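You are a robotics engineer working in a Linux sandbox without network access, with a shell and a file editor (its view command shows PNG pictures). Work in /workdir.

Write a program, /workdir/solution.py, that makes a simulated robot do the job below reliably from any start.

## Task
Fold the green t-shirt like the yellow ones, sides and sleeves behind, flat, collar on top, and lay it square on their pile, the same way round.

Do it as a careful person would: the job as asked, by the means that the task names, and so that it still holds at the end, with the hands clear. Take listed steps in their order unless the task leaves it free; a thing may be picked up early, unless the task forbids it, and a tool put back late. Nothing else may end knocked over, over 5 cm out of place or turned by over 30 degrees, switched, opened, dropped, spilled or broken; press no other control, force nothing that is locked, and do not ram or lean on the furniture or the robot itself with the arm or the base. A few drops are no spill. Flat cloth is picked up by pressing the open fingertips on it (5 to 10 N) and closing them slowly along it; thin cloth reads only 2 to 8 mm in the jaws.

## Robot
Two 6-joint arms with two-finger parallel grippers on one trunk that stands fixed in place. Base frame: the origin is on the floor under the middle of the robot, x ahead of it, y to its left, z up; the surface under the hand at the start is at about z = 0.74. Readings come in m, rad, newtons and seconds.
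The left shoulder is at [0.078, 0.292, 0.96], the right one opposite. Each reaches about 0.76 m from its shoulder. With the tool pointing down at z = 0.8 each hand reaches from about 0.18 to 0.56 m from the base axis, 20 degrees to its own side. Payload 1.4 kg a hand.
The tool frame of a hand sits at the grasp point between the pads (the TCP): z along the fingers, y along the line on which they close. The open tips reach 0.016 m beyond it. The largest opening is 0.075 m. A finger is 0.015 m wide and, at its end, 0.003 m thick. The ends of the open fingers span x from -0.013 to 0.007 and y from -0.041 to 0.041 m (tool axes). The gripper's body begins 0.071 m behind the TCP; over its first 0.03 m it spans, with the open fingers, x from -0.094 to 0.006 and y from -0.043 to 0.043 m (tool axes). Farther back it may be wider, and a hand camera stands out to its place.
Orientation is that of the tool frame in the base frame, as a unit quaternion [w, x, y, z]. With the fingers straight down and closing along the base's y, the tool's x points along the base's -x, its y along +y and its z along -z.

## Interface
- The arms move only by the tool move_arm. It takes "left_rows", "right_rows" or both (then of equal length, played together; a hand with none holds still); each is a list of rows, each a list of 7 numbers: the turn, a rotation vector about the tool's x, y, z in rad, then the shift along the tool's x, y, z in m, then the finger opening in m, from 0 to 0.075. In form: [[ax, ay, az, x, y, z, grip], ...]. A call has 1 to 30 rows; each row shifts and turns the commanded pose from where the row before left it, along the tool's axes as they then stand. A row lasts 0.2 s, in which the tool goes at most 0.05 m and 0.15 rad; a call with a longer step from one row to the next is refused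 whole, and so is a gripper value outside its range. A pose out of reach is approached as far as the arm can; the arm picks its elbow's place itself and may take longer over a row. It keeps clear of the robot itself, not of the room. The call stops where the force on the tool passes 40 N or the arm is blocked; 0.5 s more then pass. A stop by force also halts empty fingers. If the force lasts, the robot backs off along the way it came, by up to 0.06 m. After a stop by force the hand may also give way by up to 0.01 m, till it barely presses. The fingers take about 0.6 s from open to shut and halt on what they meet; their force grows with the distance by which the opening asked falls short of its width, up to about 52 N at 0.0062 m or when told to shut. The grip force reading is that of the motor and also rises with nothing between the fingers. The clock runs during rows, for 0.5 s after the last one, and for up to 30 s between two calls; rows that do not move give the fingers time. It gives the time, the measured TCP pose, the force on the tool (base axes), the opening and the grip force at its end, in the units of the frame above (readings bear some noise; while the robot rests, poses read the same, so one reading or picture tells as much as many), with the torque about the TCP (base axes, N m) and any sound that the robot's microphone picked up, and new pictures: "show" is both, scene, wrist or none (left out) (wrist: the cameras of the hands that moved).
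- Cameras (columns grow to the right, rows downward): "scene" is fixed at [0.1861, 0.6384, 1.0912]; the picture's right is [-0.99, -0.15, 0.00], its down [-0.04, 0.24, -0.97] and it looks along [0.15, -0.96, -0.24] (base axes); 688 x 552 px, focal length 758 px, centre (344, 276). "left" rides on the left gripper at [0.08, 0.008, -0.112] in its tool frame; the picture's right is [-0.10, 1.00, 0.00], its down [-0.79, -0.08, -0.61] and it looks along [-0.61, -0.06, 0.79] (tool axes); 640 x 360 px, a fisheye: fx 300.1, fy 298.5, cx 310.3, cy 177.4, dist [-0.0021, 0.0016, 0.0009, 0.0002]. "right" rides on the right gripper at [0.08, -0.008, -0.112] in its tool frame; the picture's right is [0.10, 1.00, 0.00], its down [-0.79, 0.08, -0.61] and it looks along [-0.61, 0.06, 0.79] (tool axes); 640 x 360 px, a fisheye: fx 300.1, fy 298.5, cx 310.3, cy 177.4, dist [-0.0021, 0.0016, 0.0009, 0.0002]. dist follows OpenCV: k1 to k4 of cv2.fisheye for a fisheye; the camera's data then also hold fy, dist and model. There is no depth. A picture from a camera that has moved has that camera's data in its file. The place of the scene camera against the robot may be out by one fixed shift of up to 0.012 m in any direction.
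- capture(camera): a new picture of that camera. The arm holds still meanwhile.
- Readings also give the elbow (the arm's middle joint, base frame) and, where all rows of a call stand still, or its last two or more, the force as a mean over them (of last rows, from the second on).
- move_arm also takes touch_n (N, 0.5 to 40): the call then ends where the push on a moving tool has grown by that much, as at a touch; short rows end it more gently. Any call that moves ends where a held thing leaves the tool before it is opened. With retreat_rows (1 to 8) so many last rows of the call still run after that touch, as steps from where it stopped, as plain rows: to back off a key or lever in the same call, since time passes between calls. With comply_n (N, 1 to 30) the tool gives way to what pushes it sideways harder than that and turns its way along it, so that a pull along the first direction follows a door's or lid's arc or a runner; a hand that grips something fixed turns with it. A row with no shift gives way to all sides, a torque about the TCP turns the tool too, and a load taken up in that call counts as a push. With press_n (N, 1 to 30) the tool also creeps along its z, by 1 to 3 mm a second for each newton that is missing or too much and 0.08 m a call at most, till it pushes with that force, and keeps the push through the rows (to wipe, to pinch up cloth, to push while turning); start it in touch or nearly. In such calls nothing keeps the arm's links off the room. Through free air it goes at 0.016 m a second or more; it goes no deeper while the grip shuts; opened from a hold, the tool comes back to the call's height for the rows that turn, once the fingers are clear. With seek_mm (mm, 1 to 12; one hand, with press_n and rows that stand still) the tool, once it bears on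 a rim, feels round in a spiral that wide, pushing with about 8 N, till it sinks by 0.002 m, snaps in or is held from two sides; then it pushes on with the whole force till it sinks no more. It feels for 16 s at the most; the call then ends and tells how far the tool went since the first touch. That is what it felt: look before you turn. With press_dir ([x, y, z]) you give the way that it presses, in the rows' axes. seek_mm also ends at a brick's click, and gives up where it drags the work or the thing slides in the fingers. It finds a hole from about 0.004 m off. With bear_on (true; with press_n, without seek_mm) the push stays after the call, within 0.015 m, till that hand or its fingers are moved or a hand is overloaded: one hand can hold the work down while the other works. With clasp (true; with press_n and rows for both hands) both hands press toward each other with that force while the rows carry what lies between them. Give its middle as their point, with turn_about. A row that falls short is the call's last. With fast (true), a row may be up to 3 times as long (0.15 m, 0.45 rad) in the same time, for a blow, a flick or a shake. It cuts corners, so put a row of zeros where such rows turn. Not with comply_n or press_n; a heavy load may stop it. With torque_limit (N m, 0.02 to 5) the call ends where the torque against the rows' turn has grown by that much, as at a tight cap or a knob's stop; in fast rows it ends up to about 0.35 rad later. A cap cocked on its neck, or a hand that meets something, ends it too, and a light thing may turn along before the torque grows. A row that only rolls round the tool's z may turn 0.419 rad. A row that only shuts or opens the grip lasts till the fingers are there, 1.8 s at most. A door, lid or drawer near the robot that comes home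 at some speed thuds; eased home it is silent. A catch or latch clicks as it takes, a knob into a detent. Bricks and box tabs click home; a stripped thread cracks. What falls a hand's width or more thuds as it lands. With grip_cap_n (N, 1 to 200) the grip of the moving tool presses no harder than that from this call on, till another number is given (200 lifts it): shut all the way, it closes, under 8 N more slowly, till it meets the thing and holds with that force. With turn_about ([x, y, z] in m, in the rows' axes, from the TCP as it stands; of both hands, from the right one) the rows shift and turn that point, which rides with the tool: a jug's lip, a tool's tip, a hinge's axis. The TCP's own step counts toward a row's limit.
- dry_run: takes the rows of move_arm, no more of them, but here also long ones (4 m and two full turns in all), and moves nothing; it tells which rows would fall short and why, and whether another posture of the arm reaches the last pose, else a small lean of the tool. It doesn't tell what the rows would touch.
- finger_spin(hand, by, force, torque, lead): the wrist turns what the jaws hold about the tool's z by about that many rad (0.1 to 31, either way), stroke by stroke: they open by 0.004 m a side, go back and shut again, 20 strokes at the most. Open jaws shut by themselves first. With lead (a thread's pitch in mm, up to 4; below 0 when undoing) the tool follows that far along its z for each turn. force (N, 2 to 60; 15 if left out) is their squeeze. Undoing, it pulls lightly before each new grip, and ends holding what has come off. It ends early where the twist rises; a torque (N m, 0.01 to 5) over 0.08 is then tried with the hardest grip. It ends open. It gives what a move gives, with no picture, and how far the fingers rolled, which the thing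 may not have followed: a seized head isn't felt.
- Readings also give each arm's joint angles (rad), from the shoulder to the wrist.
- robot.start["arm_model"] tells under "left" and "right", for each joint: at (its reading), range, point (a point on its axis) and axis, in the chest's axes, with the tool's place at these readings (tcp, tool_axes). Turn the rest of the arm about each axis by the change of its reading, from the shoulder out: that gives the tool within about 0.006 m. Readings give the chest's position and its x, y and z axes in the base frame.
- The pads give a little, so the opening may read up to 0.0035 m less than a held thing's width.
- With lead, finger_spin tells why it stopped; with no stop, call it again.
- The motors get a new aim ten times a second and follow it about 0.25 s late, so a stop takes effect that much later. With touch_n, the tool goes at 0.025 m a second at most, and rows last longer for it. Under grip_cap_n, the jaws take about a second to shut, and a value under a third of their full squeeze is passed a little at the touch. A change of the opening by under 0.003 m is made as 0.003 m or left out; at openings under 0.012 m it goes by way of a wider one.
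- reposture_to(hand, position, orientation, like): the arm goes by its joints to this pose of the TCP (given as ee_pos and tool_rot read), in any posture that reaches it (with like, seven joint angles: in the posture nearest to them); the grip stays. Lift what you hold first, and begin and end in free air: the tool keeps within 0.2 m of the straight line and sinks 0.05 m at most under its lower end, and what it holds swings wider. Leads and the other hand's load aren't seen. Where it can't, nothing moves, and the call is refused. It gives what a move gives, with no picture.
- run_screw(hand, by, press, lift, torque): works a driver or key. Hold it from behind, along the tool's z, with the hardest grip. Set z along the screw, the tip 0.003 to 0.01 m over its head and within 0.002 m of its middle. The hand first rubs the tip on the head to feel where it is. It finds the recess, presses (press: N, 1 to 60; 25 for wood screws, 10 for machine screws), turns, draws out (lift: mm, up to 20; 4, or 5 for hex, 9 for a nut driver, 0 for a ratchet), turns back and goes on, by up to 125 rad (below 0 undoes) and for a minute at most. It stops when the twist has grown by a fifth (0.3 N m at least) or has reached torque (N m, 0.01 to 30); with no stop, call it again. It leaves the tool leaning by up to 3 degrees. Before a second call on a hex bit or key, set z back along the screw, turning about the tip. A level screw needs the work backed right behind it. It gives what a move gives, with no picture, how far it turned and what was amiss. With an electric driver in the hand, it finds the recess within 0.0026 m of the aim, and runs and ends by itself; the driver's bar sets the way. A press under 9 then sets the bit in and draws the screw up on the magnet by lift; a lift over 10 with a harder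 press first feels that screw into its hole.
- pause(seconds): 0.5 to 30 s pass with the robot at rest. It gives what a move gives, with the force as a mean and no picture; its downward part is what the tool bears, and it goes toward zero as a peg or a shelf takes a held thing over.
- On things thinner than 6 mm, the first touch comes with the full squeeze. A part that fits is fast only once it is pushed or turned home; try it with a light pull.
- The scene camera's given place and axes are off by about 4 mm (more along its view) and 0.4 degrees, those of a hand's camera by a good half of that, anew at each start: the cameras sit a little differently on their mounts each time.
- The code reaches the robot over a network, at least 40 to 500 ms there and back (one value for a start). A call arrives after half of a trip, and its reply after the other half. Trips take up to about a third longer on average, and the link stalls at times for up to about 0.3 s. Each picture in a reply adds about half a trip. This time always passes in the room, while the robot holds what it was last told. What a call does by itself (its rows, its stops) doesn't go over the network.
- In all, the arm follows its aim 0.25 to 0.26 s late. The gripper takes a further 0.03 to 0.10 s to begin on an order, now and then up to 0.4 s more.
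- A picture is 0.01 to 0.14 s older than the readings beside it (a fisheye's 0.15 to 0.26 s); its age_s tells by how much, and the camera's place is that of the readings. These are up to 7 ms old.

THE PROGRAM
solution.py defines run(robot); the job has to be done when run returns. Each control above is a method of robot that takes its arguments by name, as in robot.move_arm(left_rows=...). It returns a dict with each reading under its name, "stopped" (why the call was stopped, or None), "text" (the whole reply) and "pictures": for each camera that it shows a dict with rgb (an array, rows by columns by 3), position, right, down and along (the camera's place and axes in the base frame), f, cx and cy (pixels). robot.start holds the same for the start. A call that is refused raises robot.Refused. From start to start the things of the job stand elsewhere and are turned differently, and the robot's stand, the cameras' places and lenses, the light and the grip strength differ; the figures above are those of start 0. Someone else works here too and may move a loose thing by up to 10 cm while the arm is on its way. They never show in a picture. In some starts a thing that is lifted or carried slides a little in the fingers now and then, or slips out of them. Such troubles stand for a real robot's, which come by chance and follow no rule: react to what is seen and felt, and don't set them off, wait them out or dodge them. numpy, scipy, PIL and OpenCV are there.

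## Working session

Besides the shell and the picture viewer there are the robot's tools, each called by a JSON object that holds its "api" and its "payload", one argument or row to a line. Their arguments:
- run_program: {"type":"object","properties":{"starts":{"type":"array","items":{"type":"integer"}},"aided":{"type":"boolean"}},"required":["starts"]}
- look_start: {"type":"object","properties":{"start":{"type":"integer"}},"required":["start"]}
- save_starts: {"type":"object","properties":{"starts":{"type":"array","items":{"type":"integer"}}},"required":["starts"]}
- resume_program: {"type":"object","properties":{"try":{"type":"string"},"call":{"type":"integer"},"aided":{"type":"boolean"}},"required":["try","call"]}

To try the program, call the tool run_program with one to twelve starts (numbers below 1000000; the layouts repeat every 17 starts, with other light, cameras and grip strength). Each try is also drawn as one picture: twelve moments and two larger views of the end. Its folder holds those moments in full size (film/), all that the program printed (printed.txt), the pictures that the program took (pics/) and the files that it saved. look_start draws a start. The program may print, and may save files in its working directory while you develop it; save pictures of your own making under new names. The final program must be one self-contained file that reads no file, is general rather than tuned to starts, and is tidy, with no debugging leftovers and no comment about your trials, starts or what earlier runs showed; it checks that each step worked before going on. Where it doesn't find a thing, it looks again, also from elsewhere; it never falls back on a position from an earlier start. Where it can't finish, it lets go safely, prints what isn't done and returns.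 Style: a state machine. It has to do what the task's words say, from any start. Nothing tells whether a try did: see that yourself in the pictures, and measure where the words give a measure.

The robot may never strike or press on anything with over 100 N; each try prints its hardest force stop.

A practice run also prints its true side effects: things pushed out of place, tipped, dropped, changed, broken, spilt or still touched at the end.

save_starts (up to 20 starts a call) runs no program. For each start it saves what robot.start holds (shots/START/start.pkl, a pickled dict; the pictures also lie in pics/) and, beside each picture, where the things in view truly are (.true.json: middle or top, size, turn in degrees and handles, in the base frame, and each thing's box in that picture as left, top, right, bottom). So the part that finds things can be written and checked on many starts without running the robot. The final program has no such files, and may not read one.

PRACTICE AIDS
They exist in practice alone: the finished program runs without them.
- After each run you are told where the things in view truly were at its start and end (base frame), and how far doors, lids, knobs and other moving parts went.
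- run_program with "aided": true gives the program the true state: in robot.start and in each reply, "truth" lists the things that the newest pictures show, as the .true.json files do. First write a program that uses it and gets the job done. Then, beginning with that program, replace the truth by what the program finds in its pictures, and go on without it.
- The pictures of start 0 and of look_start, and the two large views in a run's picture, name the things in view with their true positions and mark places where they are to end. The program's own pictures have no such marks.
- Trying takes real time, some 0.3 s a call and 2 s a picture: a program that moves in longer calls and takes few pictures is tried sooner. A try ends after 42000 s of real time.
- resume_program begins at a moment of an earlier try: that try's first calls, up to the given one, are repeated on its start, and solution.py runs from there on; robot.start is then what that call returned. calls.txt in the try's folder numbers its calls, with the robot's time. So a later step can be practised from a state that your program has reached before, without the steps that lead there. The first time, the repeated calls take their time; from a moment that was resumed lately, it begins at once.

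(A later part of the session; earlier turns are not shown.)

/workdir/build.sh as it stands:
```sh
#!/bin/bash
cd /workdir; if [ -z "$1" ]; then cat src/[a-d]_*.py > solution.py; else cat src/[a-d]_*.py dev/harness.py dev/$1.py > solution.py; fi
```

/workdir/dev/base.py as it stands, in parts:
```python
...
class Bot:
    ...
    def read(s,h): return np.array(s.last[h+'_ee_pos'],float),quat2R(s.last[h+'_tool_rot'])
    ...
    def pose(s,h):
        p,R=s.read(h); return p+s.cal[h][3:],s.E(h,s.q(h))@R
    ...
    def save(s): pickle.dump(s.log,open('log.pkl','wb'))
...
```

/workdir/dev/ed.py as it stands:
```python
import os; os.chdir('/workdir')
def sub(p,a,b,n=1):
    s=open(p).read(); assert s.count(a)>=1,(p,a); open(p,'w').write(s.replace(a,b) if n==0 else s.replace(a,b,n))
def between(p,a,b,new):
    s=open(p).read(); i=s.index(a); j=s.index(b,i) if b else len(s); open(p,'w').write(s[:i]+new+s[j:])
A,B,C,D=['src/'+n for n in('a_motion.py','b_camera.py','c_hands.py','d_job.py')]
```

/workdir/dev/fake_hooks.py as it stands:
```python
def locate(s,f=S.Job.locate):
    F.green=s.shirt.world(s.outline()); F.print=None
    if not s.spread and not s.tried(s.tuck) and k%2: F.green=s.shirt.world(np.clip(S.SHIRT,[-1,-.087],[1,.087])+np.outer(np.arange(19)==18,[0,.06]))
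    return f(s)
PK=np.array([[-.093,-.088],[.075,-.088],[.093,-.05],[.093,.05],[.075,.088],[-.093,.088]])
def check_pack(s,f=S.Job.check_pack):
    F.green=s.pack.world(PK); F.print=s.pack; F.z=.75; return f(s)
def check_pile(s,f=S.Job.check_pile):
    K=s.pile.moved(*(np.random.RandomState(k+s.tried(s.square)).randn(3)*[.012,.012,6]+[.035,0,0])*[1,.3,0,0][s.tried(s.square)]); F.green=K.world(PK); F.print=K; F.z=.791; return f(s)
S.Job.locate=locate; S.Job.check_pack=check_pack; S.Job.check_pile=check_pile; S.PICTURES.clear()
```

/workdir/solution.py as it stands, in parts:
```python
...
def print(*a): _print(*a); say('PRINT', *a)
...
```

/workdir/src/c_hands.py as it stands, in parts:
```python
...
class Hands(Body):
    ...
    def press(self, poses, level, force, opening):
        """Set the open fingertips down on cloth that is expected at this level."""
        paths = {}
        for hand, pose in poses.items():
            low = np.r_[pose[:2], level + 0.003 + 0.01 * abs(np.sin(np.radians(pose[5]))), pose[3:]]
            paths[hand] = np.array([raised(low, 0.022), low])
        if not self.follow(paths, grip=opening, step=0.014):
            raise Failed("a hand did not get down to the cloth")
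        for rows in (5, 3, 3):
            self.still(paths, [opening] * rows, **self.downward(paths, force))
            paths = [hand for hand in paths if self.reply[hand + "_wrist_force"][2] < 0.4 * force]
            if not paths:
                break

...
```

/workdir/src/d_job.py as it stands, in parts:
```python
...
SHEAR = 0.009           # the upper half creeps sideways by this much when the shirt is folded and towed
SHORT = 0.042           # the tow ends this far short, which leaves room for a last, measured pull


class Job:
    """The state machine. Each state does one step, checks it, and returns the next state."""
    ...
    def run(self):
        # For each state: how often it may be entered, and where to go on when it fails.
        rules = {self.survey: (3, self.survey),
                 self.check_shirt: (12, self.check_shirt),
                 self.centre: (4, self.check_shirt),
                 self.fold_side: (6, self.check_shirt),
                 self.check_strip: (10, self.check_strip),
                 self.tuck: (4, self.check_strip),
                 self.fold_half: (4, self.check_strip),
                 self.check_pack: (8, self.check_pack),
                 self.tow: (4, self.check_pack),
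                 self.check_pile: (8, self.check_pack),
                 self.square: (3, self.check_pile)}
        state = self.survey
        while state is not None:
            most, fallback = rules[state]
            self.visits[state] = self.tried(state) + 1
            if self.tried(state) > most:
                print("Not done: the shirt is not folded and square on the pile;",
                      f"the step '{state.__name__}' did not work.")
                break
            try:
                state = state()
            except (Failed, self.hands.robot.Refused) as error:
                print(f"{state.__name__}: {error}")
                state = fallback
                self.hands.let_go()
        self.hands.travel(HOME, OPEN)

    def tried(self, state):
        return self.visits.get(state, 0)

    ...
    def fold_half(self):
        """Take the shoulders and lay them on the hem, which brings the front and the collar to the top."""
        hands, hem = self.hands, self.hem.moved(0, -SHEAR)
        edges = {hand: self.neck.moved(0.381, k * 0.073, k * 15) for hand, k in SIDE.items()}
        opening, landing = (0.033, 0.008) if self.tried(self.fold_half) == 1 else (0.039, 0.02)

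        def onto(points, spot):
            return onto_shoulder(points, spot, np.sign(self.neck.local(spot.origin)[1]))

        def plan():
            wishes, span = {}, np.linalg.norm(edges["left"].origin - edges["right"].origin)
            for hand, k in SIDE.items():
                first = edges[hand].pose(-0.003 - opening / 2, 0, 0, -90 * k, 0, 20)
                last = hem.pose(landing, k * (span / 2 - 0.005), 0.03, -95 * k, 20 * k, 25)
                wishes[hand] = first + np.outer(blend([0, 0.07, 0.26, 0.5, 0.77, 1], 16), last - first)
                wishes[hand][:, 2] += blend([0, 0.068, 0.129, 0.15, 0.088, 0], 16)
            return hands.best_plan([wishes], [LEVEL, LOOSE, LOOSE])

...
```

{"api": "resume_program", "payload": {
  "try": "023_start10452",
  "call": 68,
  "aided": true
}}

```text
start 10452: the program ran to its end; ended at 126 s after 9 calls; force stops 0; side effects: tee is still touched; picture: runs/031_start10452/film.png
truly, at the start (base frame, m): green t-shirt middle [0.423, 0.011, 0.742], its own corners (two of the hem, then the upper outer ends) [[0.19, -0.091, 0.742], [0.256, 0.203, 0.742], [0.572, 0.214, 0.743], [0.471, -0.236, 0.743]], the middle of its top edge [0.598, -0.028, 0.742], 100% lying open; folded yellow t-shirt middle [0.488, -0.454, 0.77], turned -114.0 degrees; folded yellow t-shirt middle [0.49, -0.452, 0.75], turned -116.0 degrees
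truly, at the end (base frame, m): green t-shirt middle [0.49, 0.002, 0.749], its own corners (two of the hem, then the upper outer ends) [[0.299, -0.01, 0.752], [0.304, 0.04, 0.764], [0.57, -0.044, 0.765], [0.58, 0.031, 0.755]], the middle of its top edge [0.663, -0.002, 0.745], 48% lying open; folded yellow t-shirt middle [0.49, -0.452, 0.75], turned -116.0 degrees; folded yellow t-shirt middle [0.488, -0.454, 0.77], turned -114.0 degrees
{'opening': 0.039, 'inside': 0.016}
W [3.0, 1.8]
```

```bash
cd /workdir
python - <<'E'
exec(open('dev/ed.py').read())
sub(D,'''SHORT = 0.042           # the tow ends this far short, which leaves room for a last, measured pull
''','''SHORT = 0.042           # the tow ends this far short, which leaves room for a last, measured pull
# For each try at the shoulders: the opening, the outer finger's dip in degrees, and the landing's way from the hem.
SHOULDER_PINCHES = [(0.033, 3, 0.008), (0.039, 7, 0.018), (0.052, 7, 0.024), (0.045, 10, 0.02)]
''')
sub(D,"        opening, landing = (0.033, 0.008) if self.tried(self.fold_half) == 1 else (0.039, 0.02)\n","        opening, dip, landing = SHOULDER_PINCHES[self.tried(self.fold_half) - 1]\n")
sub(D,"edges[hand].pose(-0.003 - opening / 2, 0, 0, -90 * k, 0, 20)","edges[hand].pose(-0.003 - opening / 2, 0, 0, -90 * k, -dip * k, 20)")
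sub(D,"self.fold_half: (4, self.check_strip),","self.fold_half: (len(SHOULDER_PINCHES), self.check_strip),")
sub(C,"""            low = np.r_[pose[:2], level + 0.003 + 0.01 * abs(np.sin(np.radians(pose[5]))), pose[3:]]
""","""            lowest_corner = abs(np.sin(np.radians(pose[4:]))) @ [opening / 2, 0.01]
            low = np.r_[pose[:2], level + 0.003 + lowest_corner, pose[3:]]
""")
E
./build.sh e17; export OMP_NUM_THREADS=1; (python dev/fake.py 0 2 4 6 8 10 12 14 16 > /tmp/f1 2>&1 & python dev/fake.py 1 3 5 7 9 11 13 15 > /tmp/f2 2>&1; wait); cat /tmp/f1 /tmp/f2 | cut -c1-250
```

```text
Done: the folded shirt lies square on the pile. It measures 17.9 by 18.8 cm; its edges are up to 0.6 cm off the pile's.
0 0 t=155 cpu=13 {} ['PRINT Done: the folded shirt l'] 
Done: the folded shirt lies square on the pile. It measures 17.6 by 18.8 cm; its edges are up to 0.6 cm off the pile's.
2 2 t=145 cpu=13 {} ['PRINT Done: the folded shirt l'] 
Done: the folded shirt lies square on the pile. It measures 17.9 by 18.8 cm; its edges are up to 0.5 cm off the pile's.
4 4 t=155 cpu=12 {} ['PRINT Done: the folded shirt l'] 
Done: the folded shirt lies square on the pile. It measures 17.8 by 18.8 cm; its edges are up to 0.6 cm off the pile's.
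6 6 t=156 cpu=12 {} ['PRINT Done: the folded shirt l'] 
Done: the folded shirt lies square on the pile. It measures 18.0 by 18.9 cm; its edges are up to 1.8 cm off the pile's.
8 8 t=140 cpu=13 {} ['PRINT Done: the folded shirt l'] 
Done: the folded shirt lies square on the pile. It measures 17.9 by 18.8 cm; its edges are up to 0.7 cm off the pile's.
10 10 t=157 cpu=14 {} ['PRINT Done: the folded shirt l'] tow1:16.0
Done: the folded shirt lies square on the pile. It measures 17.8 by 19.0 cm; its edges are up to 1.3 cm off the pile's.
12 12 t=139 cpu=12 {} ['PRINT Done: the folded shirt l'] square1.release:15.4
Done: the folded shirt lies square on the pile. It measures 17.9 by 18.9 cm; its edges are up to 1.4 cm off the pile's.
14 14 t=139 cpu=12 {'tow': 0.693} ['PRINT Done: the folded shirt l'] 
Done: the folded shirt lies square on the pile. It measures 17.9 by 18.9 cm; its edges are up to 1.8 cm off the pile's.
16 16 t=139 cpu=12 {} ['PRINT Done: the folded shirt l'] 
Done: the folded shirt lies square on the pile. It measures 17.9 by 18.9 cm; its edges are up to 0.5 cm off the pile's.
1 1 t=173 cpu=13 {} ['PRINT Done: the folded shirt l'] 
Done: the folded shirt lies square on the pile. It measures 17.8 by 18.8 cm; its edges are up to 1.8 cm off the pile's.
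3 3 t=154 cpu=13 {'tow': 0.692} ['PRINT Done: the folded shirt l'] 
Done: the folded shirt lies square on the pile. It measures 17.9 by 18.9 cm; its edges are up to 1.5 cm off the pile's.
5 5 t=154 cpu=13 {} ['PRINT Done: the folded shirt l'] 
Done: the folded shirt lies square on the pile. It measures 17.9 by 18.9 cm; its edges are up to 0.6 cm off the pile's.
7 7 t=169 cpu=13 {} ['PRINT Done: the folded shirt l'] 
Done: the folded shirt lies square on the pile. It measures 17.9 by 18.9 cm; its edges are up to 0.6 cm off the pile's.
9 9 t=169 cpu=14 {} ['PRINT Done: the folded shirt l'] fold_side1.best_plan:16.2 fold_side2.best_plan:14.1
Done: the folded shirt lies square on the pile. It measures 17.8 by 18.8 cm; its edges are up to 1.7 cm off the pile's.
11 11 t=156 cpu=13 {} ['PRINT Done: the folded shirt l'] 
Done: the folded shirt lies square on the pile. It measures 17.8 by 18.8 cm; its edges are up to 0.7 cm off the pile's.
13 13 t=172 cpu=13 {} ['PRINT Done: the folded shirt l'] 
Done: the folded shirt lies square on the pile. It measures 17.8 by 18.7 cm; its edges are up to 1.8 cm off the pile's.
15 15 t=152 cpu=13 {} ['PRINT Done: the folded shirt l'] 
```

```bash
cd /workdir; rm -rf src_v18; cp -r src src_v18; ./build.sh; awk 'length>120' solution.py; grep -nE "open\(|pickle|truth" solution.py; python -c "import solution"; wc -l solution.py; python -c "
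print([17*(624+j)+l for j,l in enumerate([0,1,2,3,4,5,6,8,10,14,15,14])])"
```

```text
1244 solution.py
[10608, 10626, 10644, 10662, 10680, 10698, 10716, 10735, 10754, 10775, 10793, 10809]
```

{"api": "run_program", "payload": {
  "starts": [10608,10626,10644,10662,10680,10698,10716,10735,10754,10775,10793,10809],
  "aided": false
}}

```text
start 10608: the program ran to its end; ended at 173 s after 96 calls; force stops 0; side effects: none; picture: runs/032_start10608/film.png
truly, at the start (base frame, m): green t-shirt middle [0.392, 0.003, 0.742], its own corners (two of the hem, then the upper outer ends) [[0.2, -0.163, 0.742], [0.175, 0.137, 0.742], [0.474, 0.241, 0.743], [0.511, -0.218, 0.743]], the middle of its top edge [0.571, 0.018, 0.742], 100% lying open; folded yellow t-shirt middle [0.371, -0.377, 0.77], turned -84.0 degrees; folded yellow t-shirt middle [0.377, -0.369, 0.75], turned -87.0 degrees
truly, at the end (base frame, m): green t-shirt middle [0.359, -0.375, 0.793], its own corners (two of the hem, then the upper outer ends) [[0.444, -0.339, 0.791], [0.443, -0.403, 0.791], [0.379, -0.341, 0.79], [0.352, -0.398, 0.791]], the middle of its top edge [0.456, -0.37, 0.784], 28% lying open; folded yellow t-shirt middle [0.371, -0.377, 0.77], turned -84.0 degrees; folded yellow t-shirt middle [0.377, -0.369, 0.75], turned -87.0 degrees
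Done: the folded shirt lies square on the pile. It measures 18.2 by 18.7 cm; its edges are up to 1.0 cm off the pile's.

start 10626: the program ran to its end; ended at 140 s after 82 calls; force stops 0; side effects: none; picture: runs/032_start10626/film.png
truly, at the start (base frame, m): green t-shirt middle [0.43, 0.004, 0.742], its own corners (two of the hem, then the upper outer ends) [[0.265, -0.19, 0.742], [0.196, 0.103, 0.742], [0.475, 0.251, 0.743], [0.581, -0.197, 0.743]], the middle of its top edge [0.605, 0.046, 0.742], 100% lying open; folded yellow t-shirt middle [0.322, -0.475, 0.77], turned -83.0 degrees; folded yellow t-shirt middle [0.327, -0.466, 0.75], turned -85.0 degrees
truly, at the end (base frame, m): green t-shirt middle [0.318, -0.472, 0.793], its own corners (two of the hem, then the upper outer ends) [[0.396, -0.441, 0.789], [0.398, -0.481, 0.789], [0.326, -0.452, 0.788], [0.355, -0.488, 0.794]], the middle of its top edge [0.419, -0.475, 0.782], 28% lying open; folded yellow t-shirt middle [0.322, -0.475, 0.77], turned -83.0 degrees; folded yellow t-shirt middle [0.327, -0.466, 0.75], turned -85.0 degrees
Done: the folded shirt lies square on the pile. It measures 18.4 by 19.0 cm; its edges are up to 1.2 cm off the pile's.

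start 10644: the program ran to its end; ended at 140 s after 75 calls; force stops 0; side effects: none; picture: runs/032_start10644/film.png
truly, at the start (base frame, m): green t-shirt middle [0.443, 0.014, 0.742], its own corners (two of the hem, then the upper outer ends) [[0.256, -0.159, 0.742], [0.222, 0.14, 0.743], [0.518, 0.254, 0.743], [0.569, -0.204, 0.743]], the middle of its top edge [0.622, 0.034, 0.742], 100% lying open; folded yellow t-shirt middle [0.356, -0.458, 0.77], turned -82.0 degrees; folded yellow t-shirt middle [0.361, -0.449, 0.75], turned -85.0 degrees
truly, at the end (base frame, m): green t-shirt middle [0.348, -0.453, 0.794], its own corners (two of the hem, then the upper outer ends) [[0.423, -0.423, 0.787], [0.429, -0.469, 0.794], [0.381, -0.497, 0.792], [0.349, -0.449, 0.788]], the middle of its top edge [0.449, -0.46, 0.782], 28% lying open; folded yellow t-shirt middle [0.356, -0.458, 0.77], turned -82.0 degrees; folded yellow t-shirt middle [0.361, -0.449, 0.75], turned -85.0 degrees
Done: the folded shirt lies square on the pile. It measures 18.2 by 19.0 cm; its edges are up to 1.2 cm off the pile's.

start 10662: the program ran to its end; ended at 166 s after 82 calls; force stops 0; side effects: none; picture: runs/032_start10662/film.png
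truly, at the start (base frame, m): green t-shirt middle [0.45, 0.024, 0.742], its own corners (two of the hem, then the upper outer ends) [[0.278, -0.163, 0.742], [0.22, 0.132, 0.742], [0.505, 0.269, 0.743], [0.593, -0.183, 0.743]], the middle of its top edge [0.626, 0.059, 0.742], 100% lying open; folded yellow t-shirt middle [0.494, -0.439, 0.77], turned -79.0 degrees; folded yellow t-shirt middle [0.498, -0.43, 0.75], turned -82.0 degrees
truly, at the end (base frame, m): green t-shirt middle [0.478, -0.439, 0.793], its own corners (two of the hem, then the upper outer ends) [[0.554, -0.393, 0.791], [0.559, -0.441, 0.791], [0.484, -0.429, 0.786], [0.474, -0.45, 0.8]], the middle of its top edge [0.579, -0.428, 0.782], 28% lying open; folded yellow t-shirt middle [0.485, -0.446, 0.77], turned -80.0 degrees; folded yellow t-shirt middle [0.498, -0.43, 0.75], turned -82.0 degrees
Done: the folded shirt lies square on the pile. It measures 18.4 by 19.0 cm; its edges are up to 0.8 cm off the pile's.

start 10680: the program ran to its end; ended at 194 s after 103 calls; force stops 0; side effects: none; picture: runs/032_start10680/film.png
truly, at the start (base frame, m): green t-shirt middle [0.407, 0.011, 0.742], its own corners (two of the hem, then the upper outer ends) [[0.191, -0.124, 0.742], [0.214, 0.176, 0.742], [0.525, 0.233, 0.743], [0.49, -0.227, 0.743]], the middle of its top edge [0.586, -0.003, 0.742], 100% lying open; folded yellow t-shirt middle [0.327, -0.398, 0.77], turned -76.0 degrees; folded yellow t-shirt middle [0.331, -0.388, 0.75], turned -79.0 degrees
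truly, at the end (base frame, m): green t-shirt middle [0.325, -0.394, 0.793], its own corners (two of the hem, then the upper outer ends) [[0.379, -0.36, 0.789], [0.392, -0.392, 0.79], [0.335, -0.366, 0.794], [0.377, -0.411, 0.795]], the middle of its top edge [0.43, -0.377, 0.775], 28% lying open; folded yellow t-shirt middle [0.327, -0.398, 0.77], turned -76.0 degrees; folded yellow t-shirt middle [0.331, -0.388, 0.75], turned -79.0 degrees
fold_half: the shoulders did not get over, and were laid back
Done: the folded shirt lies square on the pile. It measures 17.3 by 19.3 cm; its edges are up to 0.8 cm off the pile's.

start 10698: the program ran to its end; ended at 150 s after 82 calls; force stops 0; side effects: none; picture: runs/032_start10698/film.png
truly, at the start (base frame, m): green t-shirt middle [0.466, -0.083, 0.742], its own corners (two of the hem, then the upper outer ends) [[0.275, -0.25, 0.742], [0.248, 0.05, 0.743], [0.546, 0.156, 0.743], [0.587, -0.303, 0.743]], the middle of its top edge [0.645, -0.067, 0.742], 100% lying open; folded yellow t-shirt middle [0.414, -0.454, 0.77], turned -63.0 degrees; folded yellow t-shirt middle [0.415, -0.445, 0.75], turned -66.0 degrees
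truly, at the end (base frame, m): green t-shirt middle [0.405, -0.457, 0.794], its own corners (two of the hem, then the upper outer ends) [[0.47, -0.396, 0.795], [0.484, -0.44, 0.79], [0.421, -0.43, 0.788], [0.395, -0.464, 0.794]], the middle of its top edge [0.498, -0.421, 0.783], 28% lying open; folded yellow t-shirt middle [0.414, -0.454, 0.77], turned -63.0 degrees; folded yellow t-shirt middle [0.415, -0.445, 0.75], turned -66.0 degrees
Done: the folded shirt lies square on the pile. It measures 18.5 by 19.5 cm; its edges are up to 1.1 cm off the pile's.

start 10716: the program ran to its end; ended at 153 s after 82 calls; force stops 0; side effects: none; picture: runs/032_start10716/film.png
truly, at the start (base frame, m): green t-shirt middle [0.435, -0.015, 0.742], its own corners (two of the hem, then the upper outer ends) [[0.214, -0.141, 0.742], [0.248, 0.159, 0.742], [0.562, 0.203, 0.743], [0.509, -0.255, 0.743]], the middle of its top edge [0.614, -0.035, 0.742], 100% lying open; folded yellow t-shirt middle [0.31, -0.442, 0.77], turned -99.0 degrees; folded yellow t-shirt middle [0.314, -0.438, 0.75], turned -102.0 degrees
truly, at the end (base frame, m): green t-shirt middle [0.302, -0.435, 0.793], its own corners (two of the hem, then the upper outer ends) [[0.385, -0.428, 0.79], [0.384, -0.46, 0.79], [0.308, -0.41, 0.789], [0.295, -0.449, 0.799]], the middle of its top edge [0.4, -0.447, 0.783], 28% lying open; folded yellow t-shirt middle [0.31, -0.442, 0.77], turned -99.0 degrees; folded yellow t-shirt middle [0.314, -0.438, 0.75], turned -102.0 degrees
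Done: the folded shirt lies square on the pile. It measures 19.0 by 19.6 cm; its edges are up to 1.4 cm off the pile's.

start 10735: the program ran to its end; ended at 158 s after 88 calls; force stops 0; side effects: none; picture: runs/032_start10735/film.png
truly, at the start (base frame, m): green t-shirt middle [0.491, -0.088, 0.742], its own corners (two of the hem, then the upper outer ends) [[0.313, -0.271, 0.742], [0.264, 0.026, 0.743], [0.552, 0.156, 0.743], [0.628, -0.299, 0.743]], the middle of its top edge [0.668, -0.058, 0.742], 100% lying open; folded yellow t-shirt middle [0.373, -0.429, 0.77], turned -98.0 degrees; folded yellow t-shirt middle [0.377, -0.425, 0.75], turned -101.0 degrees
truly, at the end (base frame, m): green t-shirt middle [0.36, -0.426, 0.794], its own corners (two of the hem, then the upper outer ends) [[0.438, -0.431, 0.789], [0.437, -0.467, 0.79], [0.376, -0.4, 0.8], [0.354, -0.388, 0.789]], the middle of its top edge [0.457, -0.45, 0.786], 28% lying open; folded yellow t-shirt middle [0.373, -0.429, 0.77], turned -98.0 degrees; folded yellow t-shirt middle [0.377, -0.425, 0.75], turned -101.0 degrees
Done: the folded shirt lies square on the pile. It measures 18.8 by 19.7 cm; its edges are up to 0.9 cm off the pile's.

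start 10754: the program ran to its end; ended at 144 s after 82 calls; force stops 0; side effects: none; picture: runs/032_start10754/film.png
truly, at the start (base frame, m): green t-shirt middle [0.559, 0.112, 0.742], its own corners (two of the hem, then the upper outer ends) [[0.447, -0.116, 0.742], [0.308, 0.152, 0.743], [0.543, 0.363, 0.743], [0.755, -0.045, 0.743]], the middle of its top edge [0.719, 0.195, 0.742], 100% lying open; folded yellow t-shirt middle [0.418, -0.289, 0.77], turned -110.0 degrees; folded yellow t-shirt middle [0.421, -0.287, 0.75], turned -113.0 degrees
truly, at the end (base frame, m): green t-shirt middle [0.408, -0.287, 0.792], its own corners (two of the hem, then the upper outer ends) [[0.475, -0.296, 0.79], [0.451, -0.332, 0.789], [0.435, -0.284, 0.785], [0.43, -0.286, 0.802]], the middle of its top edge [0.513, -0.334, 0.777], 33% lying open; folded yellow t-shirt middle [0.418, -0.289, 0.77], turned -110.0 degrees; folded yellow t-shirt middle [0.421, -0.287, 0.75], turned -113.0 degrees
Done: the folded shirt lies square on the pile. It measures 20.4 by 21.1 cm; its edges are up to 1.6 cm off the pile's.

start 10775: the program ran to its end; ended at 159 s after 82 calls; force stops 0; side effects: none; picture: runs/032_start10775/film.png
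truly, at the start (base frame, m): green t-shirt middle [0.423, 0.011, 0.742], its own corners (two of the hem, then the upper outer ends) [[0.19, -0.091, 0.742], [0.256, 0.203, 0.742], [0.572, 0.214, 0.743], [0.471, -0.236, 0.743]], the middle of its top edge [0.598, -0.028, 0.742], 100% lying open; folded yellow t-shirt middle [0.488, -0.454, 0.77], turned -114.0 degrees; folded yellow t-shirt middle [0.49, -0.452, 0.75], turned -116.0 degrees
truly, at the end (base frame, m): green t-shirt middle [0.47, -0.447, 0.794], its own corners (two of the hem, then the upper outer ends) [[0.552, -0.446, 0.791], [0.537, -0.477, 0.79], [0.48, -0.481, 0.789], [0.483, -0.486, 0.802]], the middle of its top edge [0.561, -0.494, 0.782], 29% lying open; folded yellow t-shirt middle [0.488, -0.454, 0.77], turned -114.0 degrees; folded yellow t-shirt middle [0.49, -0.452, 0.75], turned -116.0 degrees
Done: the folded shirt lies square on the pile. It measures 18.1 by 19.3 cm; its edges are up to 1.4 cm off the pile's.

start 10793: the program ran to its end; ended at 153 s after 82 calls; force stops 0; side effects: none; picture: runs/032_start10793/film.png
truly, at the start (base frame, m): green t-shirt middle [0.419, 0.014, 0.742], its own corners (two of the hem, then the upper outer ends) [[0.204, -0.122, 0.742], [0.225, 0.178, 0.743], [0.536, 0.236, 0.743], [0.504, -0.223, 0.743]], the middle of its top edge [0.598, 0.001, 0.742], 100% lying open; folded yellow t-shirt middle [0.391, -0.432, 0.77], turned -53.0 degrees; folded yellow t-shirt middle [0.39, -0.429, 0.75], turned -56.0 degrees
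truly, at the end (base frame, m): green t-shirt middle [0.388, -0.435, 0.793], its own corners (two of the hem, then the upper outer ends) [[0.447, -0.377, 0.791], [0.471, -0.406, 0.79], [0.401, -0.397, 0.795], [0.393, -0.447, 0.791]], the middle of its top edge [0.47, -0.387, 0.785], 27% lying open; folded yellow t-shirt middle [0.388, -0.436, 0.77], turned -54.0 degrees; folded yellow t-shirt middle [0.39, -0.429, 0.75], turned -56.0 degrees
Done: the folded shirt lies square on the pile. It measures 17.1 by 18.8 cm; its edges are up to 1.6 cm off the pile's.

start 10809: the program ran to its end; ended at 184 s after 88 calls; force stops 0; side effects: none; picture: runs/032_start10809/film.png
truly, at the start (base frame, m): green t-shirt middle [0.423, 0.011, 0.742], its own corners (two of the hem, then the upper outer ends) [[0.19, -0.091, 0.742], [0.256, 0.203, 0.742], [0.572, 0.214, 0.743], [0.471, -0.236, 0.743]], the middle of its top edge [0.598, -0.028, 0.742], 100% lying open; folded yellow t-shirt middle [0.488, -0.454, 0.77], turned -114.0 degrees; folded yellow t-shirt middle [0.49, -0.452, 0.75], turned -116.0 degrees
truly, at the end (base frame, m): green t-shirt middle [0.479, -0.451, 0.792], its own corners (two of the hem, then the upper outer ends) [[0.57, -0.459, 0.79], [0.543, -0.495, 0.789], [0.525, -0.456, 0.786], [0.483, -0.437, 0.785]], the middle of its top edge [0.565, -0.489, 0.788], 30% lying open; folded yellow t-shirt middle [0.488, -0.454, 0.77], turned -114.0 degrees; folded yellow t-shirt middle [0.49, -0.452, 0.75], turned -116.0 degrees
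Done: the folded shirt lies square on the pile. It measures 19.6 by 19.0 cm; its edges are up to 0.9 cm off the pile's.
```

```bash
cd /workdir
ls runs/032_start10754 runs/032_start10754/pics runs/032_start10754/film | tr '\n' ' '; cat runs/032_start10754/pics/$(ls runs/032_start10754/pics | grep json | tail -1); cat dev/top.py dev/c14.py
```

```text
runs/032_start10754: calls.txt film film.png pics printed.txt solution.py  runs/032_start10754/film: 00_0s.png 01_11s.png 02_23s.png 03_38s.png 04_49s.png 05_62s.png 06_77s.png 07_89s.png 08_101s.png 09_118s.png 10_131s.png 11_144s.png  runs/032_start10754/pics: 000_left.json 000_left.png 000_right.json 000_right.png 000_scene.json 000_scene.png 002_left.json 002_left.png 002_right.json 002_right.png 004_right.json 004_right.png 007_right.json 007_right.png 010_left.json 010_left.png 010_right.json 010_right.png 012_left.json 012_left.png 012_right.json 012_right.png 020_left.json 020_left.png 020_right.json 020_right.png 023_left.json 023_left.png 023_right.json 023_right.png 033_left.json 033_left.png 033_right.json 033_right.png 035_left.json 035_left.png 035_right.json 035_right.png 046_left.json 046_left.png 046_right.json 046_right.png 048_left.json 048_left.png 048_right.json 048_right.png 051_left.json 051_left.png 051_right.json 051_right.png 063_right.json 063_right.png 065_right.json 065_right.png 068_right.json 068_right.png 070_right.json 070_right.png 073_right.json 073_right.png 085_right.json 085_right.png 088_right.json 088_right.png 090_right.json 090_right.png 099_right.json 099_right.png 102_right.json 102_right.png {"position": [0.3407, -0.3741, 1.1564], "right": [-0.9761, -0.0621, -0.2085], "down": [-0.1569, 0.8647, 0.477], "along": [0.1507, 0.4982, -0.8538], "f": 300.1, "cx": 310.3, "cy": 177.4, "fy":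 298.5, "dist": [-0.0021, 0.0016, 0.0009, 0.0002], "model": "fisheye", "age_s": 0.191}from lib import *
from PIL import Image
# usage: top.py cols run starts x0,x1,y0,y1,res tag[/z] ...   (merged top view of both hand cameras)
cols=int(sys.argv[1]); *box,res=map(float,sys.argv[4].split(',')); ims=[]
X,Y=np.meshgrid(np.arange(box[1],box[0],-res),np.arange(box[3],box[2],-res),indexing='ij')
for r in runs(sys.argv[2],sys.argv[3]):
    L,b=load(r)
    for a in sys.argv[5:]:
        tag,z=(a.split('/')+['0.748'])[:2]; P=np.stack([X,Y,X*0+float(z)],-1); im=np.zeros((*X.shape,3),np.uint8); best=np.full(X.shape,-9.)
        for v in views(L,b,tag):
            uv=v.pixels(P).astype(np.float32); rgb=v.picture['rgb']; i=cv2.remap(rgb,uv[...,0],uv[...,1],cv2.INTER_LINEAR)
            ok=cv2.erode(cv2.morphologyEx((v.masks["green"]|(rgb[...,0]>105)).astype(np.uint8),cv2.MORPH_CLOSE,np.ones((7,7))),np.ones((5,5)))
            sc=cv2.remap(ok,uv[...,0],uv[...,1],cv2.INTER_NEAREST)-np.linalg.norm(P-v.camera()[0],axis=-1); m=sc>best; im[m]=i[m]; best[m]=sc[m]
        im=(255*(im/255)**0.75).astype(np.uint8); px=lambda x,y:(int((box[3]-y)/res),int((box[1]-x)/res))
        for x in np.arange(0.1,0.8,0.05):
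            for y in np.arange(-0.7,0.5,0.05): cv2.circle(im,px(x,y),0,(0,0,255),-1)
        cv2.putText(im,f'{no(r)} {tag}',(2,12),0,0.42,(255,0,255),1); ims.append(im)
ims+=[ims[0]*0]*(-len(ims)%cols)
M=np.vstack([np.hstack(ims[i:i+cols]) for i in range(0,len(ims),cols)]); Image.fromarray(M).save('/workdir/dev/'+os.environ.get('O','v')+'.png'); print(M.shape)
from lib import *
from PIL import Image
# usage: c14.py RUN starts cols tagregex...: top views of look_round pairs with find_pack box, pile outline and truth corners
ims=[]; res=.00105; N=280
for r in runs(sys.argv[1],sys.argv[2]):
    L,b=load(r)
    for tag in sys.argv[4:]:
        C=[d for d in L if re.fullmatch(tag+'.views',d['tag'])][-2:]
        if len(C)<2: ims.append(np.zeros((N,N,3),np.uint8)); continue
        V=[view(b,d,'right',L[-1]['error']) for d in C]; d=C[-1]; onp='pile' in d['tag']; z=TABLE+.010+.041*onp
        S,size=find_pack(V,Spot(*d['job']['pile' if onp else 'pack']),z)
        Q=Pile(*d['job']['pile']); F=Q if onp or S is None else S
        P=F.world(np.dstack(np.mgrid[N//2:-N//2:-1,N//2:-N//2:-1])*res); P=np.dstack([P,P[...,0]*0+z]); im=np.zeros((N,N,3),np.uint8); best=np.full((N,N),-9.)
        for v in V:
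            uv=v.pixels(P).astype(np.float32); i=cv2.remap(v.picture['rgb'],uv[...,0],uv[...,1],cv2.INTER_CUBIC)
            sc=cv2.remap(v.clear.astype(np.uint8),uv[...,0],uv[...,1],cv2.INTER_NEAREST)-np.linalg.norm(P-v.camera()[0],axis=-1); m=sc>best; im[m]=i[m]; best[m]=sc[m]
        im=(255*(im/255)**.75).astype(np.uint8); px=lambda q:(N//2-F.local(q)[:,::-1]/res).astype(np.int32)
        B=np.array([[-1,-1],[1,-1],[1,1],[-1,1]])/2
        if onp: cv2.polylines(im,[px(follow_pile(V,Q).world(B*[.199,.18]))],True,(255,120,0))
        if S is not None:
            cv2.polylines(im,[px(S.world(B*size))],True,(0,0,255)); cv2.putText(im,f'{size[0]*1000:.0f}x{size[1]*1000:.0f} {wrapped(S.heading-Q.heading*onp):.0f}',(2,N-4),0,.42,(0,0,160),1)
        cv2.putText(im,f'{no(r)} {d["tag"][:-6]}',(2,12),0,0.42,(255,0,255),1); ims.append(im)
cols=int(sys.argv[3]); ims+=[ims[0]*0]*(-len(ims)%cols)
Image.fromarray(np.vstack([np.hstack(ims[i:i+cols]) for i in range(0,len(ims),cols)])).save(os.environ.get('O','v')+'.png')
```

```bash
cd /workdir; cat > dev/fin.py <<'E'
# usage: fin.py RUN starts|all [index of picture from the end] : final wrist pictures, cropped round the green shirt
import sys,glob,re,os,cv2,numpy as np
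from PIL import Image,ImageDraw
no=lambda r:int(re.findall(r'start(\d+)',r)[0]); ims=[]; N=int(os.environ.get('N',330))
for r in sorted(glob.glob(f'/workdir/runs/{sys.argv[1]}_*'),key=no):
    if sys.argv[2]!='all' and str(no(r)) not in sys.argv[2].split(','): continue
    P=sorted(glob.glob(r+'/pics/*_right.png'))
    for i in map(int,sys.argv[3:] or [-2,-1]):
        im=Image.open(P[i]).convert('RGB'); a=np.array(im).astype(float); g=(np.minimum(a[...,1]-a[...,0],a[...,1]-a[...,2])/(a[...,1]+8)>.14).astype(np.uint8)
        n,lab,st,c=cv2.connectedComponentsWithStats(cv2.morphologyEx(g,cv2.MORPH_OPEN,np.ones((3,3)))); x,y,w,h=st[1+st[1:,4].argmax(),:4] if n>1 else (0,0,640,360); s=max(w,h)*.68
        im=im.crop((int(x+w/2-s),int(y+h/2-s),int(x+w/2+s),int(y+h/2+s))).resize((N,N),Image.LANCZOS).point(lambda v:int(255*(v/255)**.75))
        d=ImageDraw.Draw(im); d.rectangle((0,0,100,11),fill='black'); d.text((2,0),f'{no(r)} {P[i][-13:-10]}',fill='white'); ims.append(im)
C=int(os.environ.get('C',6)); M=Image.new('RGB',(N*C,N*(-(-len(ims)//C))))
for i,im in enumerate(ims): M.paste(im,(N*(i%C),N*(i//C)))
M.save('/workdir/dev/'+os.environ.get('O','v')+'.png')
E
python dev/fin.py 032 all
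```

```text
(no output)
```

View /workdir/dev/v.png

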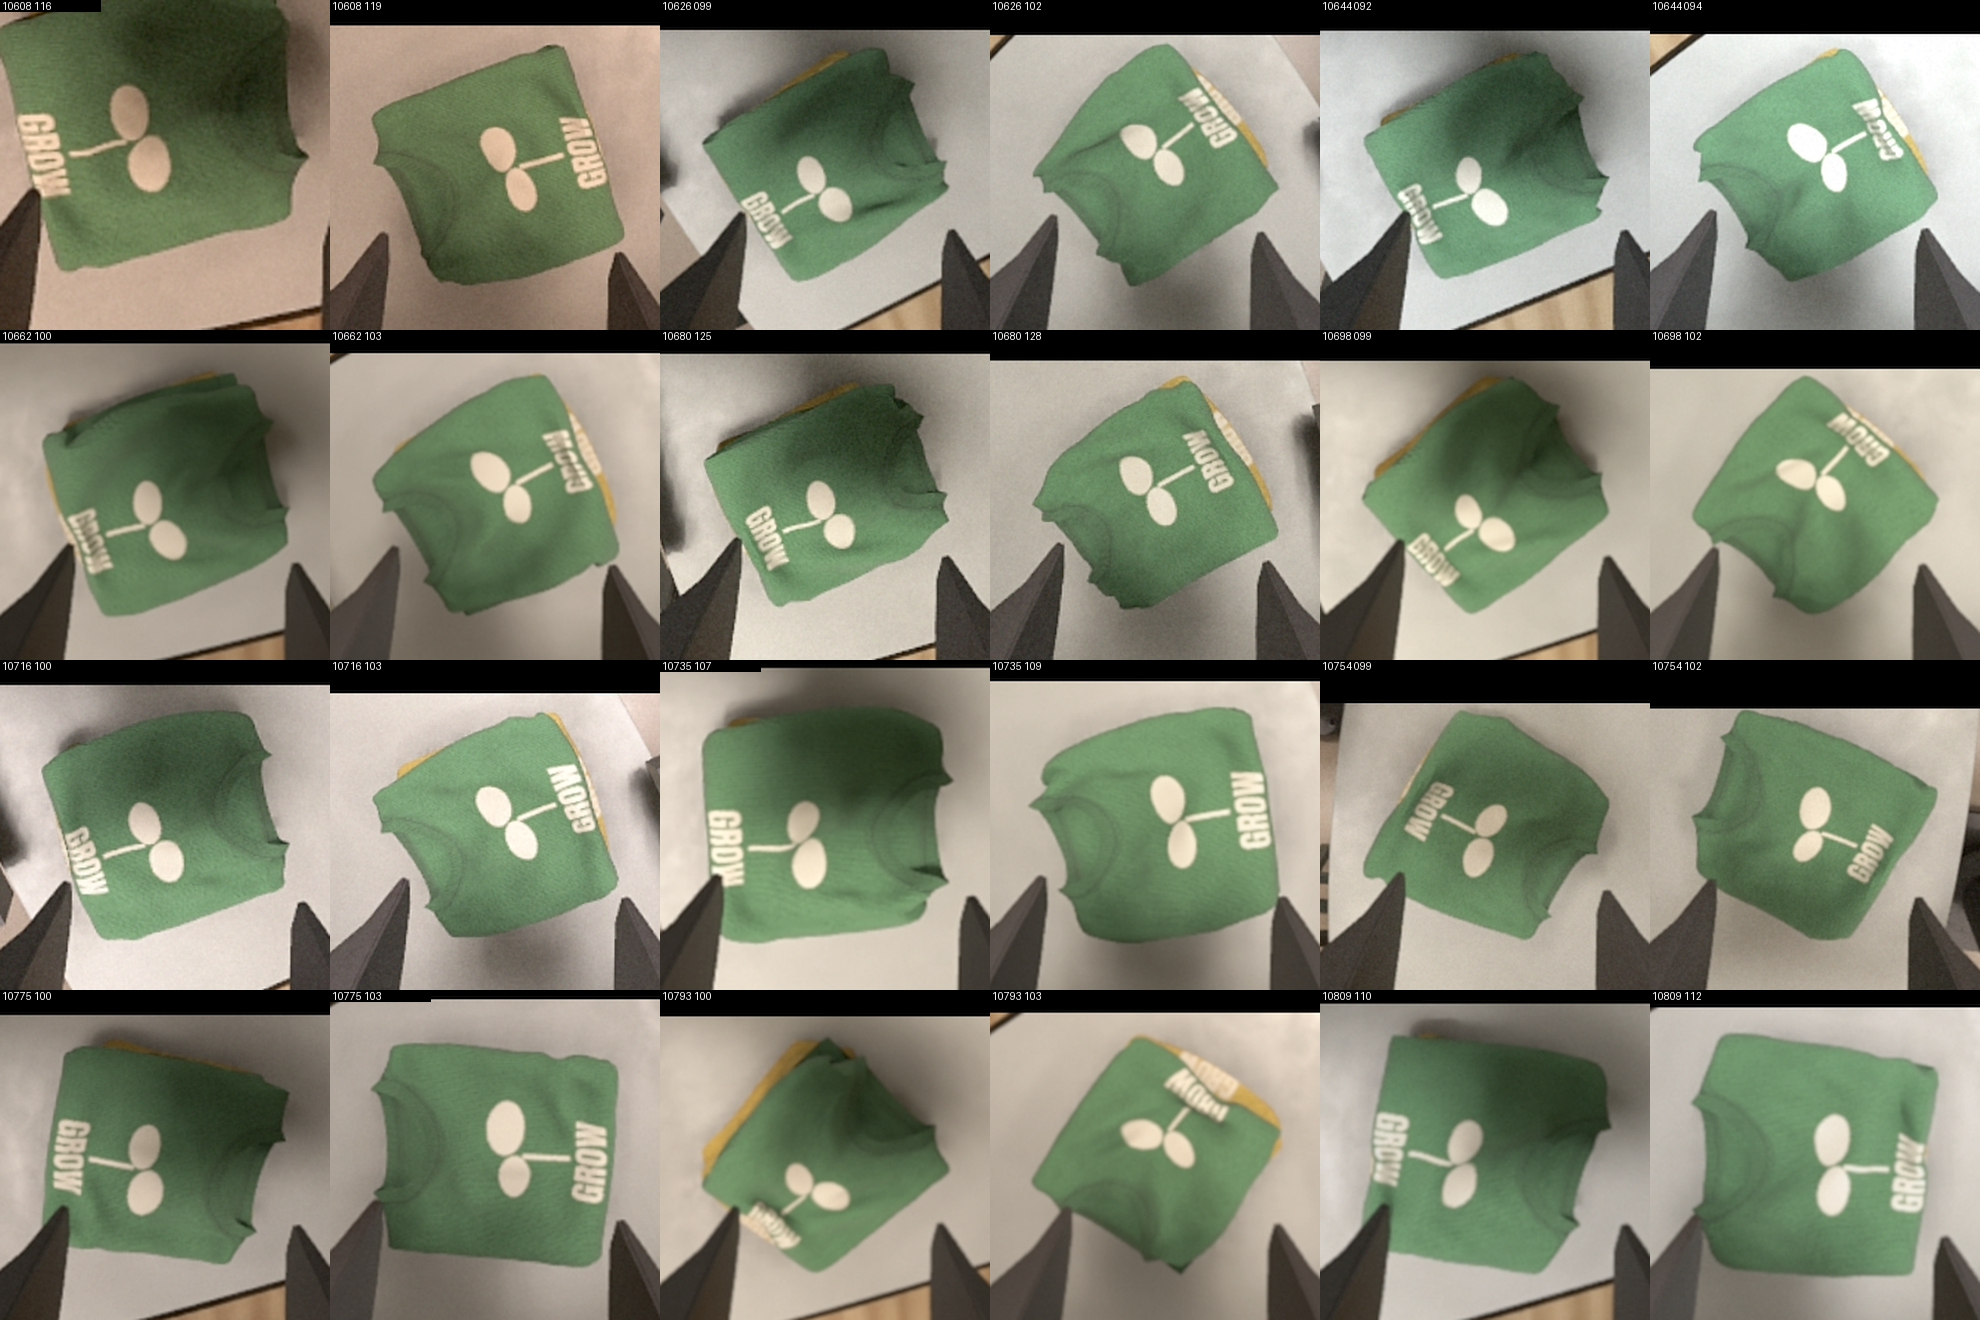

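View /workdir/runs/032_start10754/film.png

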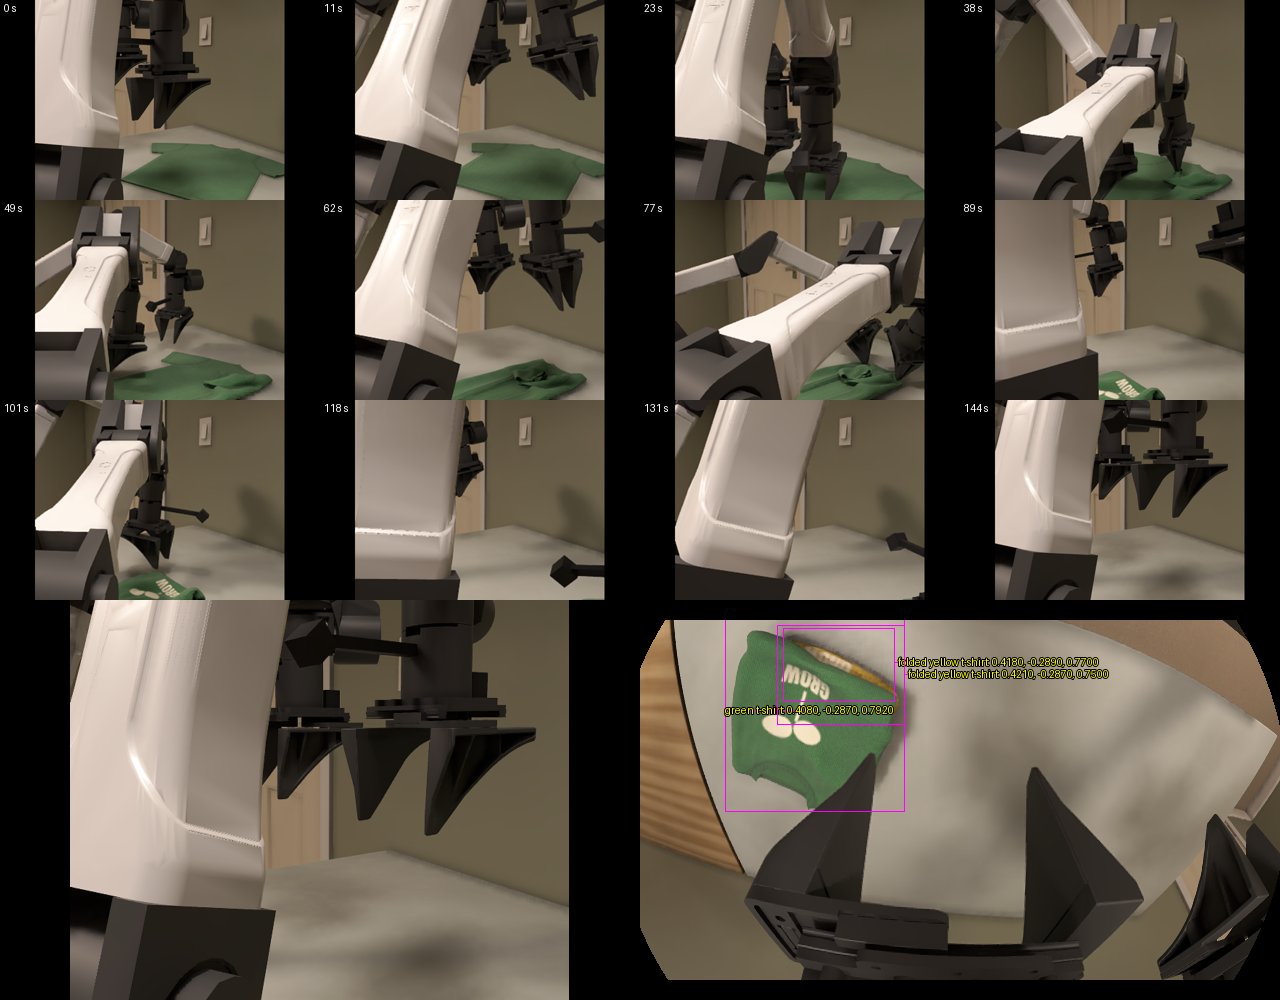

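View /workdir/runs/032_start10793/film.png

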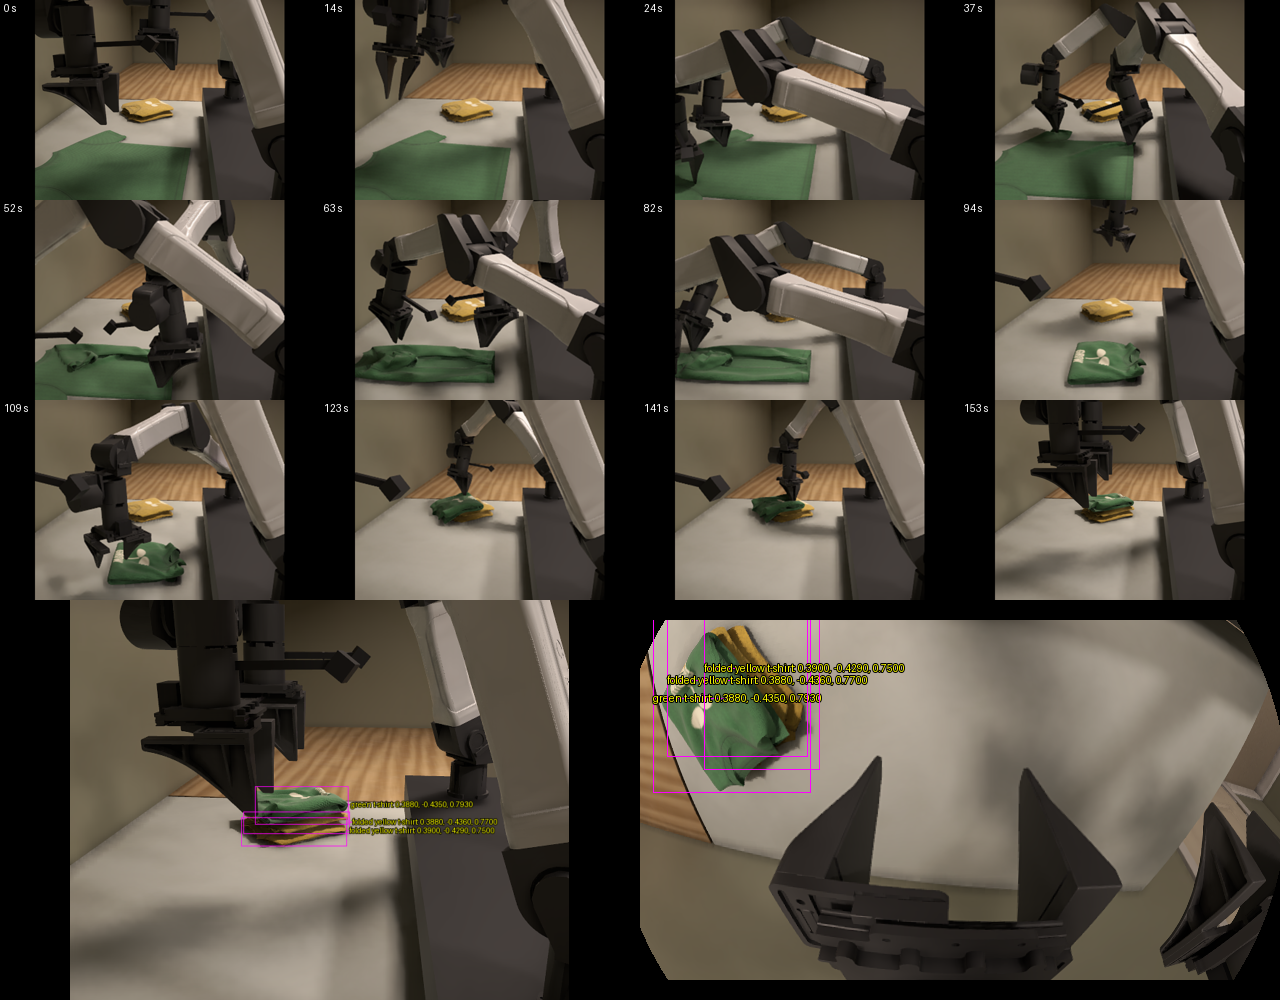

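```bash
cd /workdir; python -c "
print([17*(636+j)+l for j,l in enumerate([7,9,11,12,13,16,10,14,4,15,3,10])])"; cmp solution.py runs/032_start10608/solution.py
```

```text
[10819, 10838, 10857, 10875, 10893, 10913, 10924, 10945, 10952, 10980, 10985, 11009]
```

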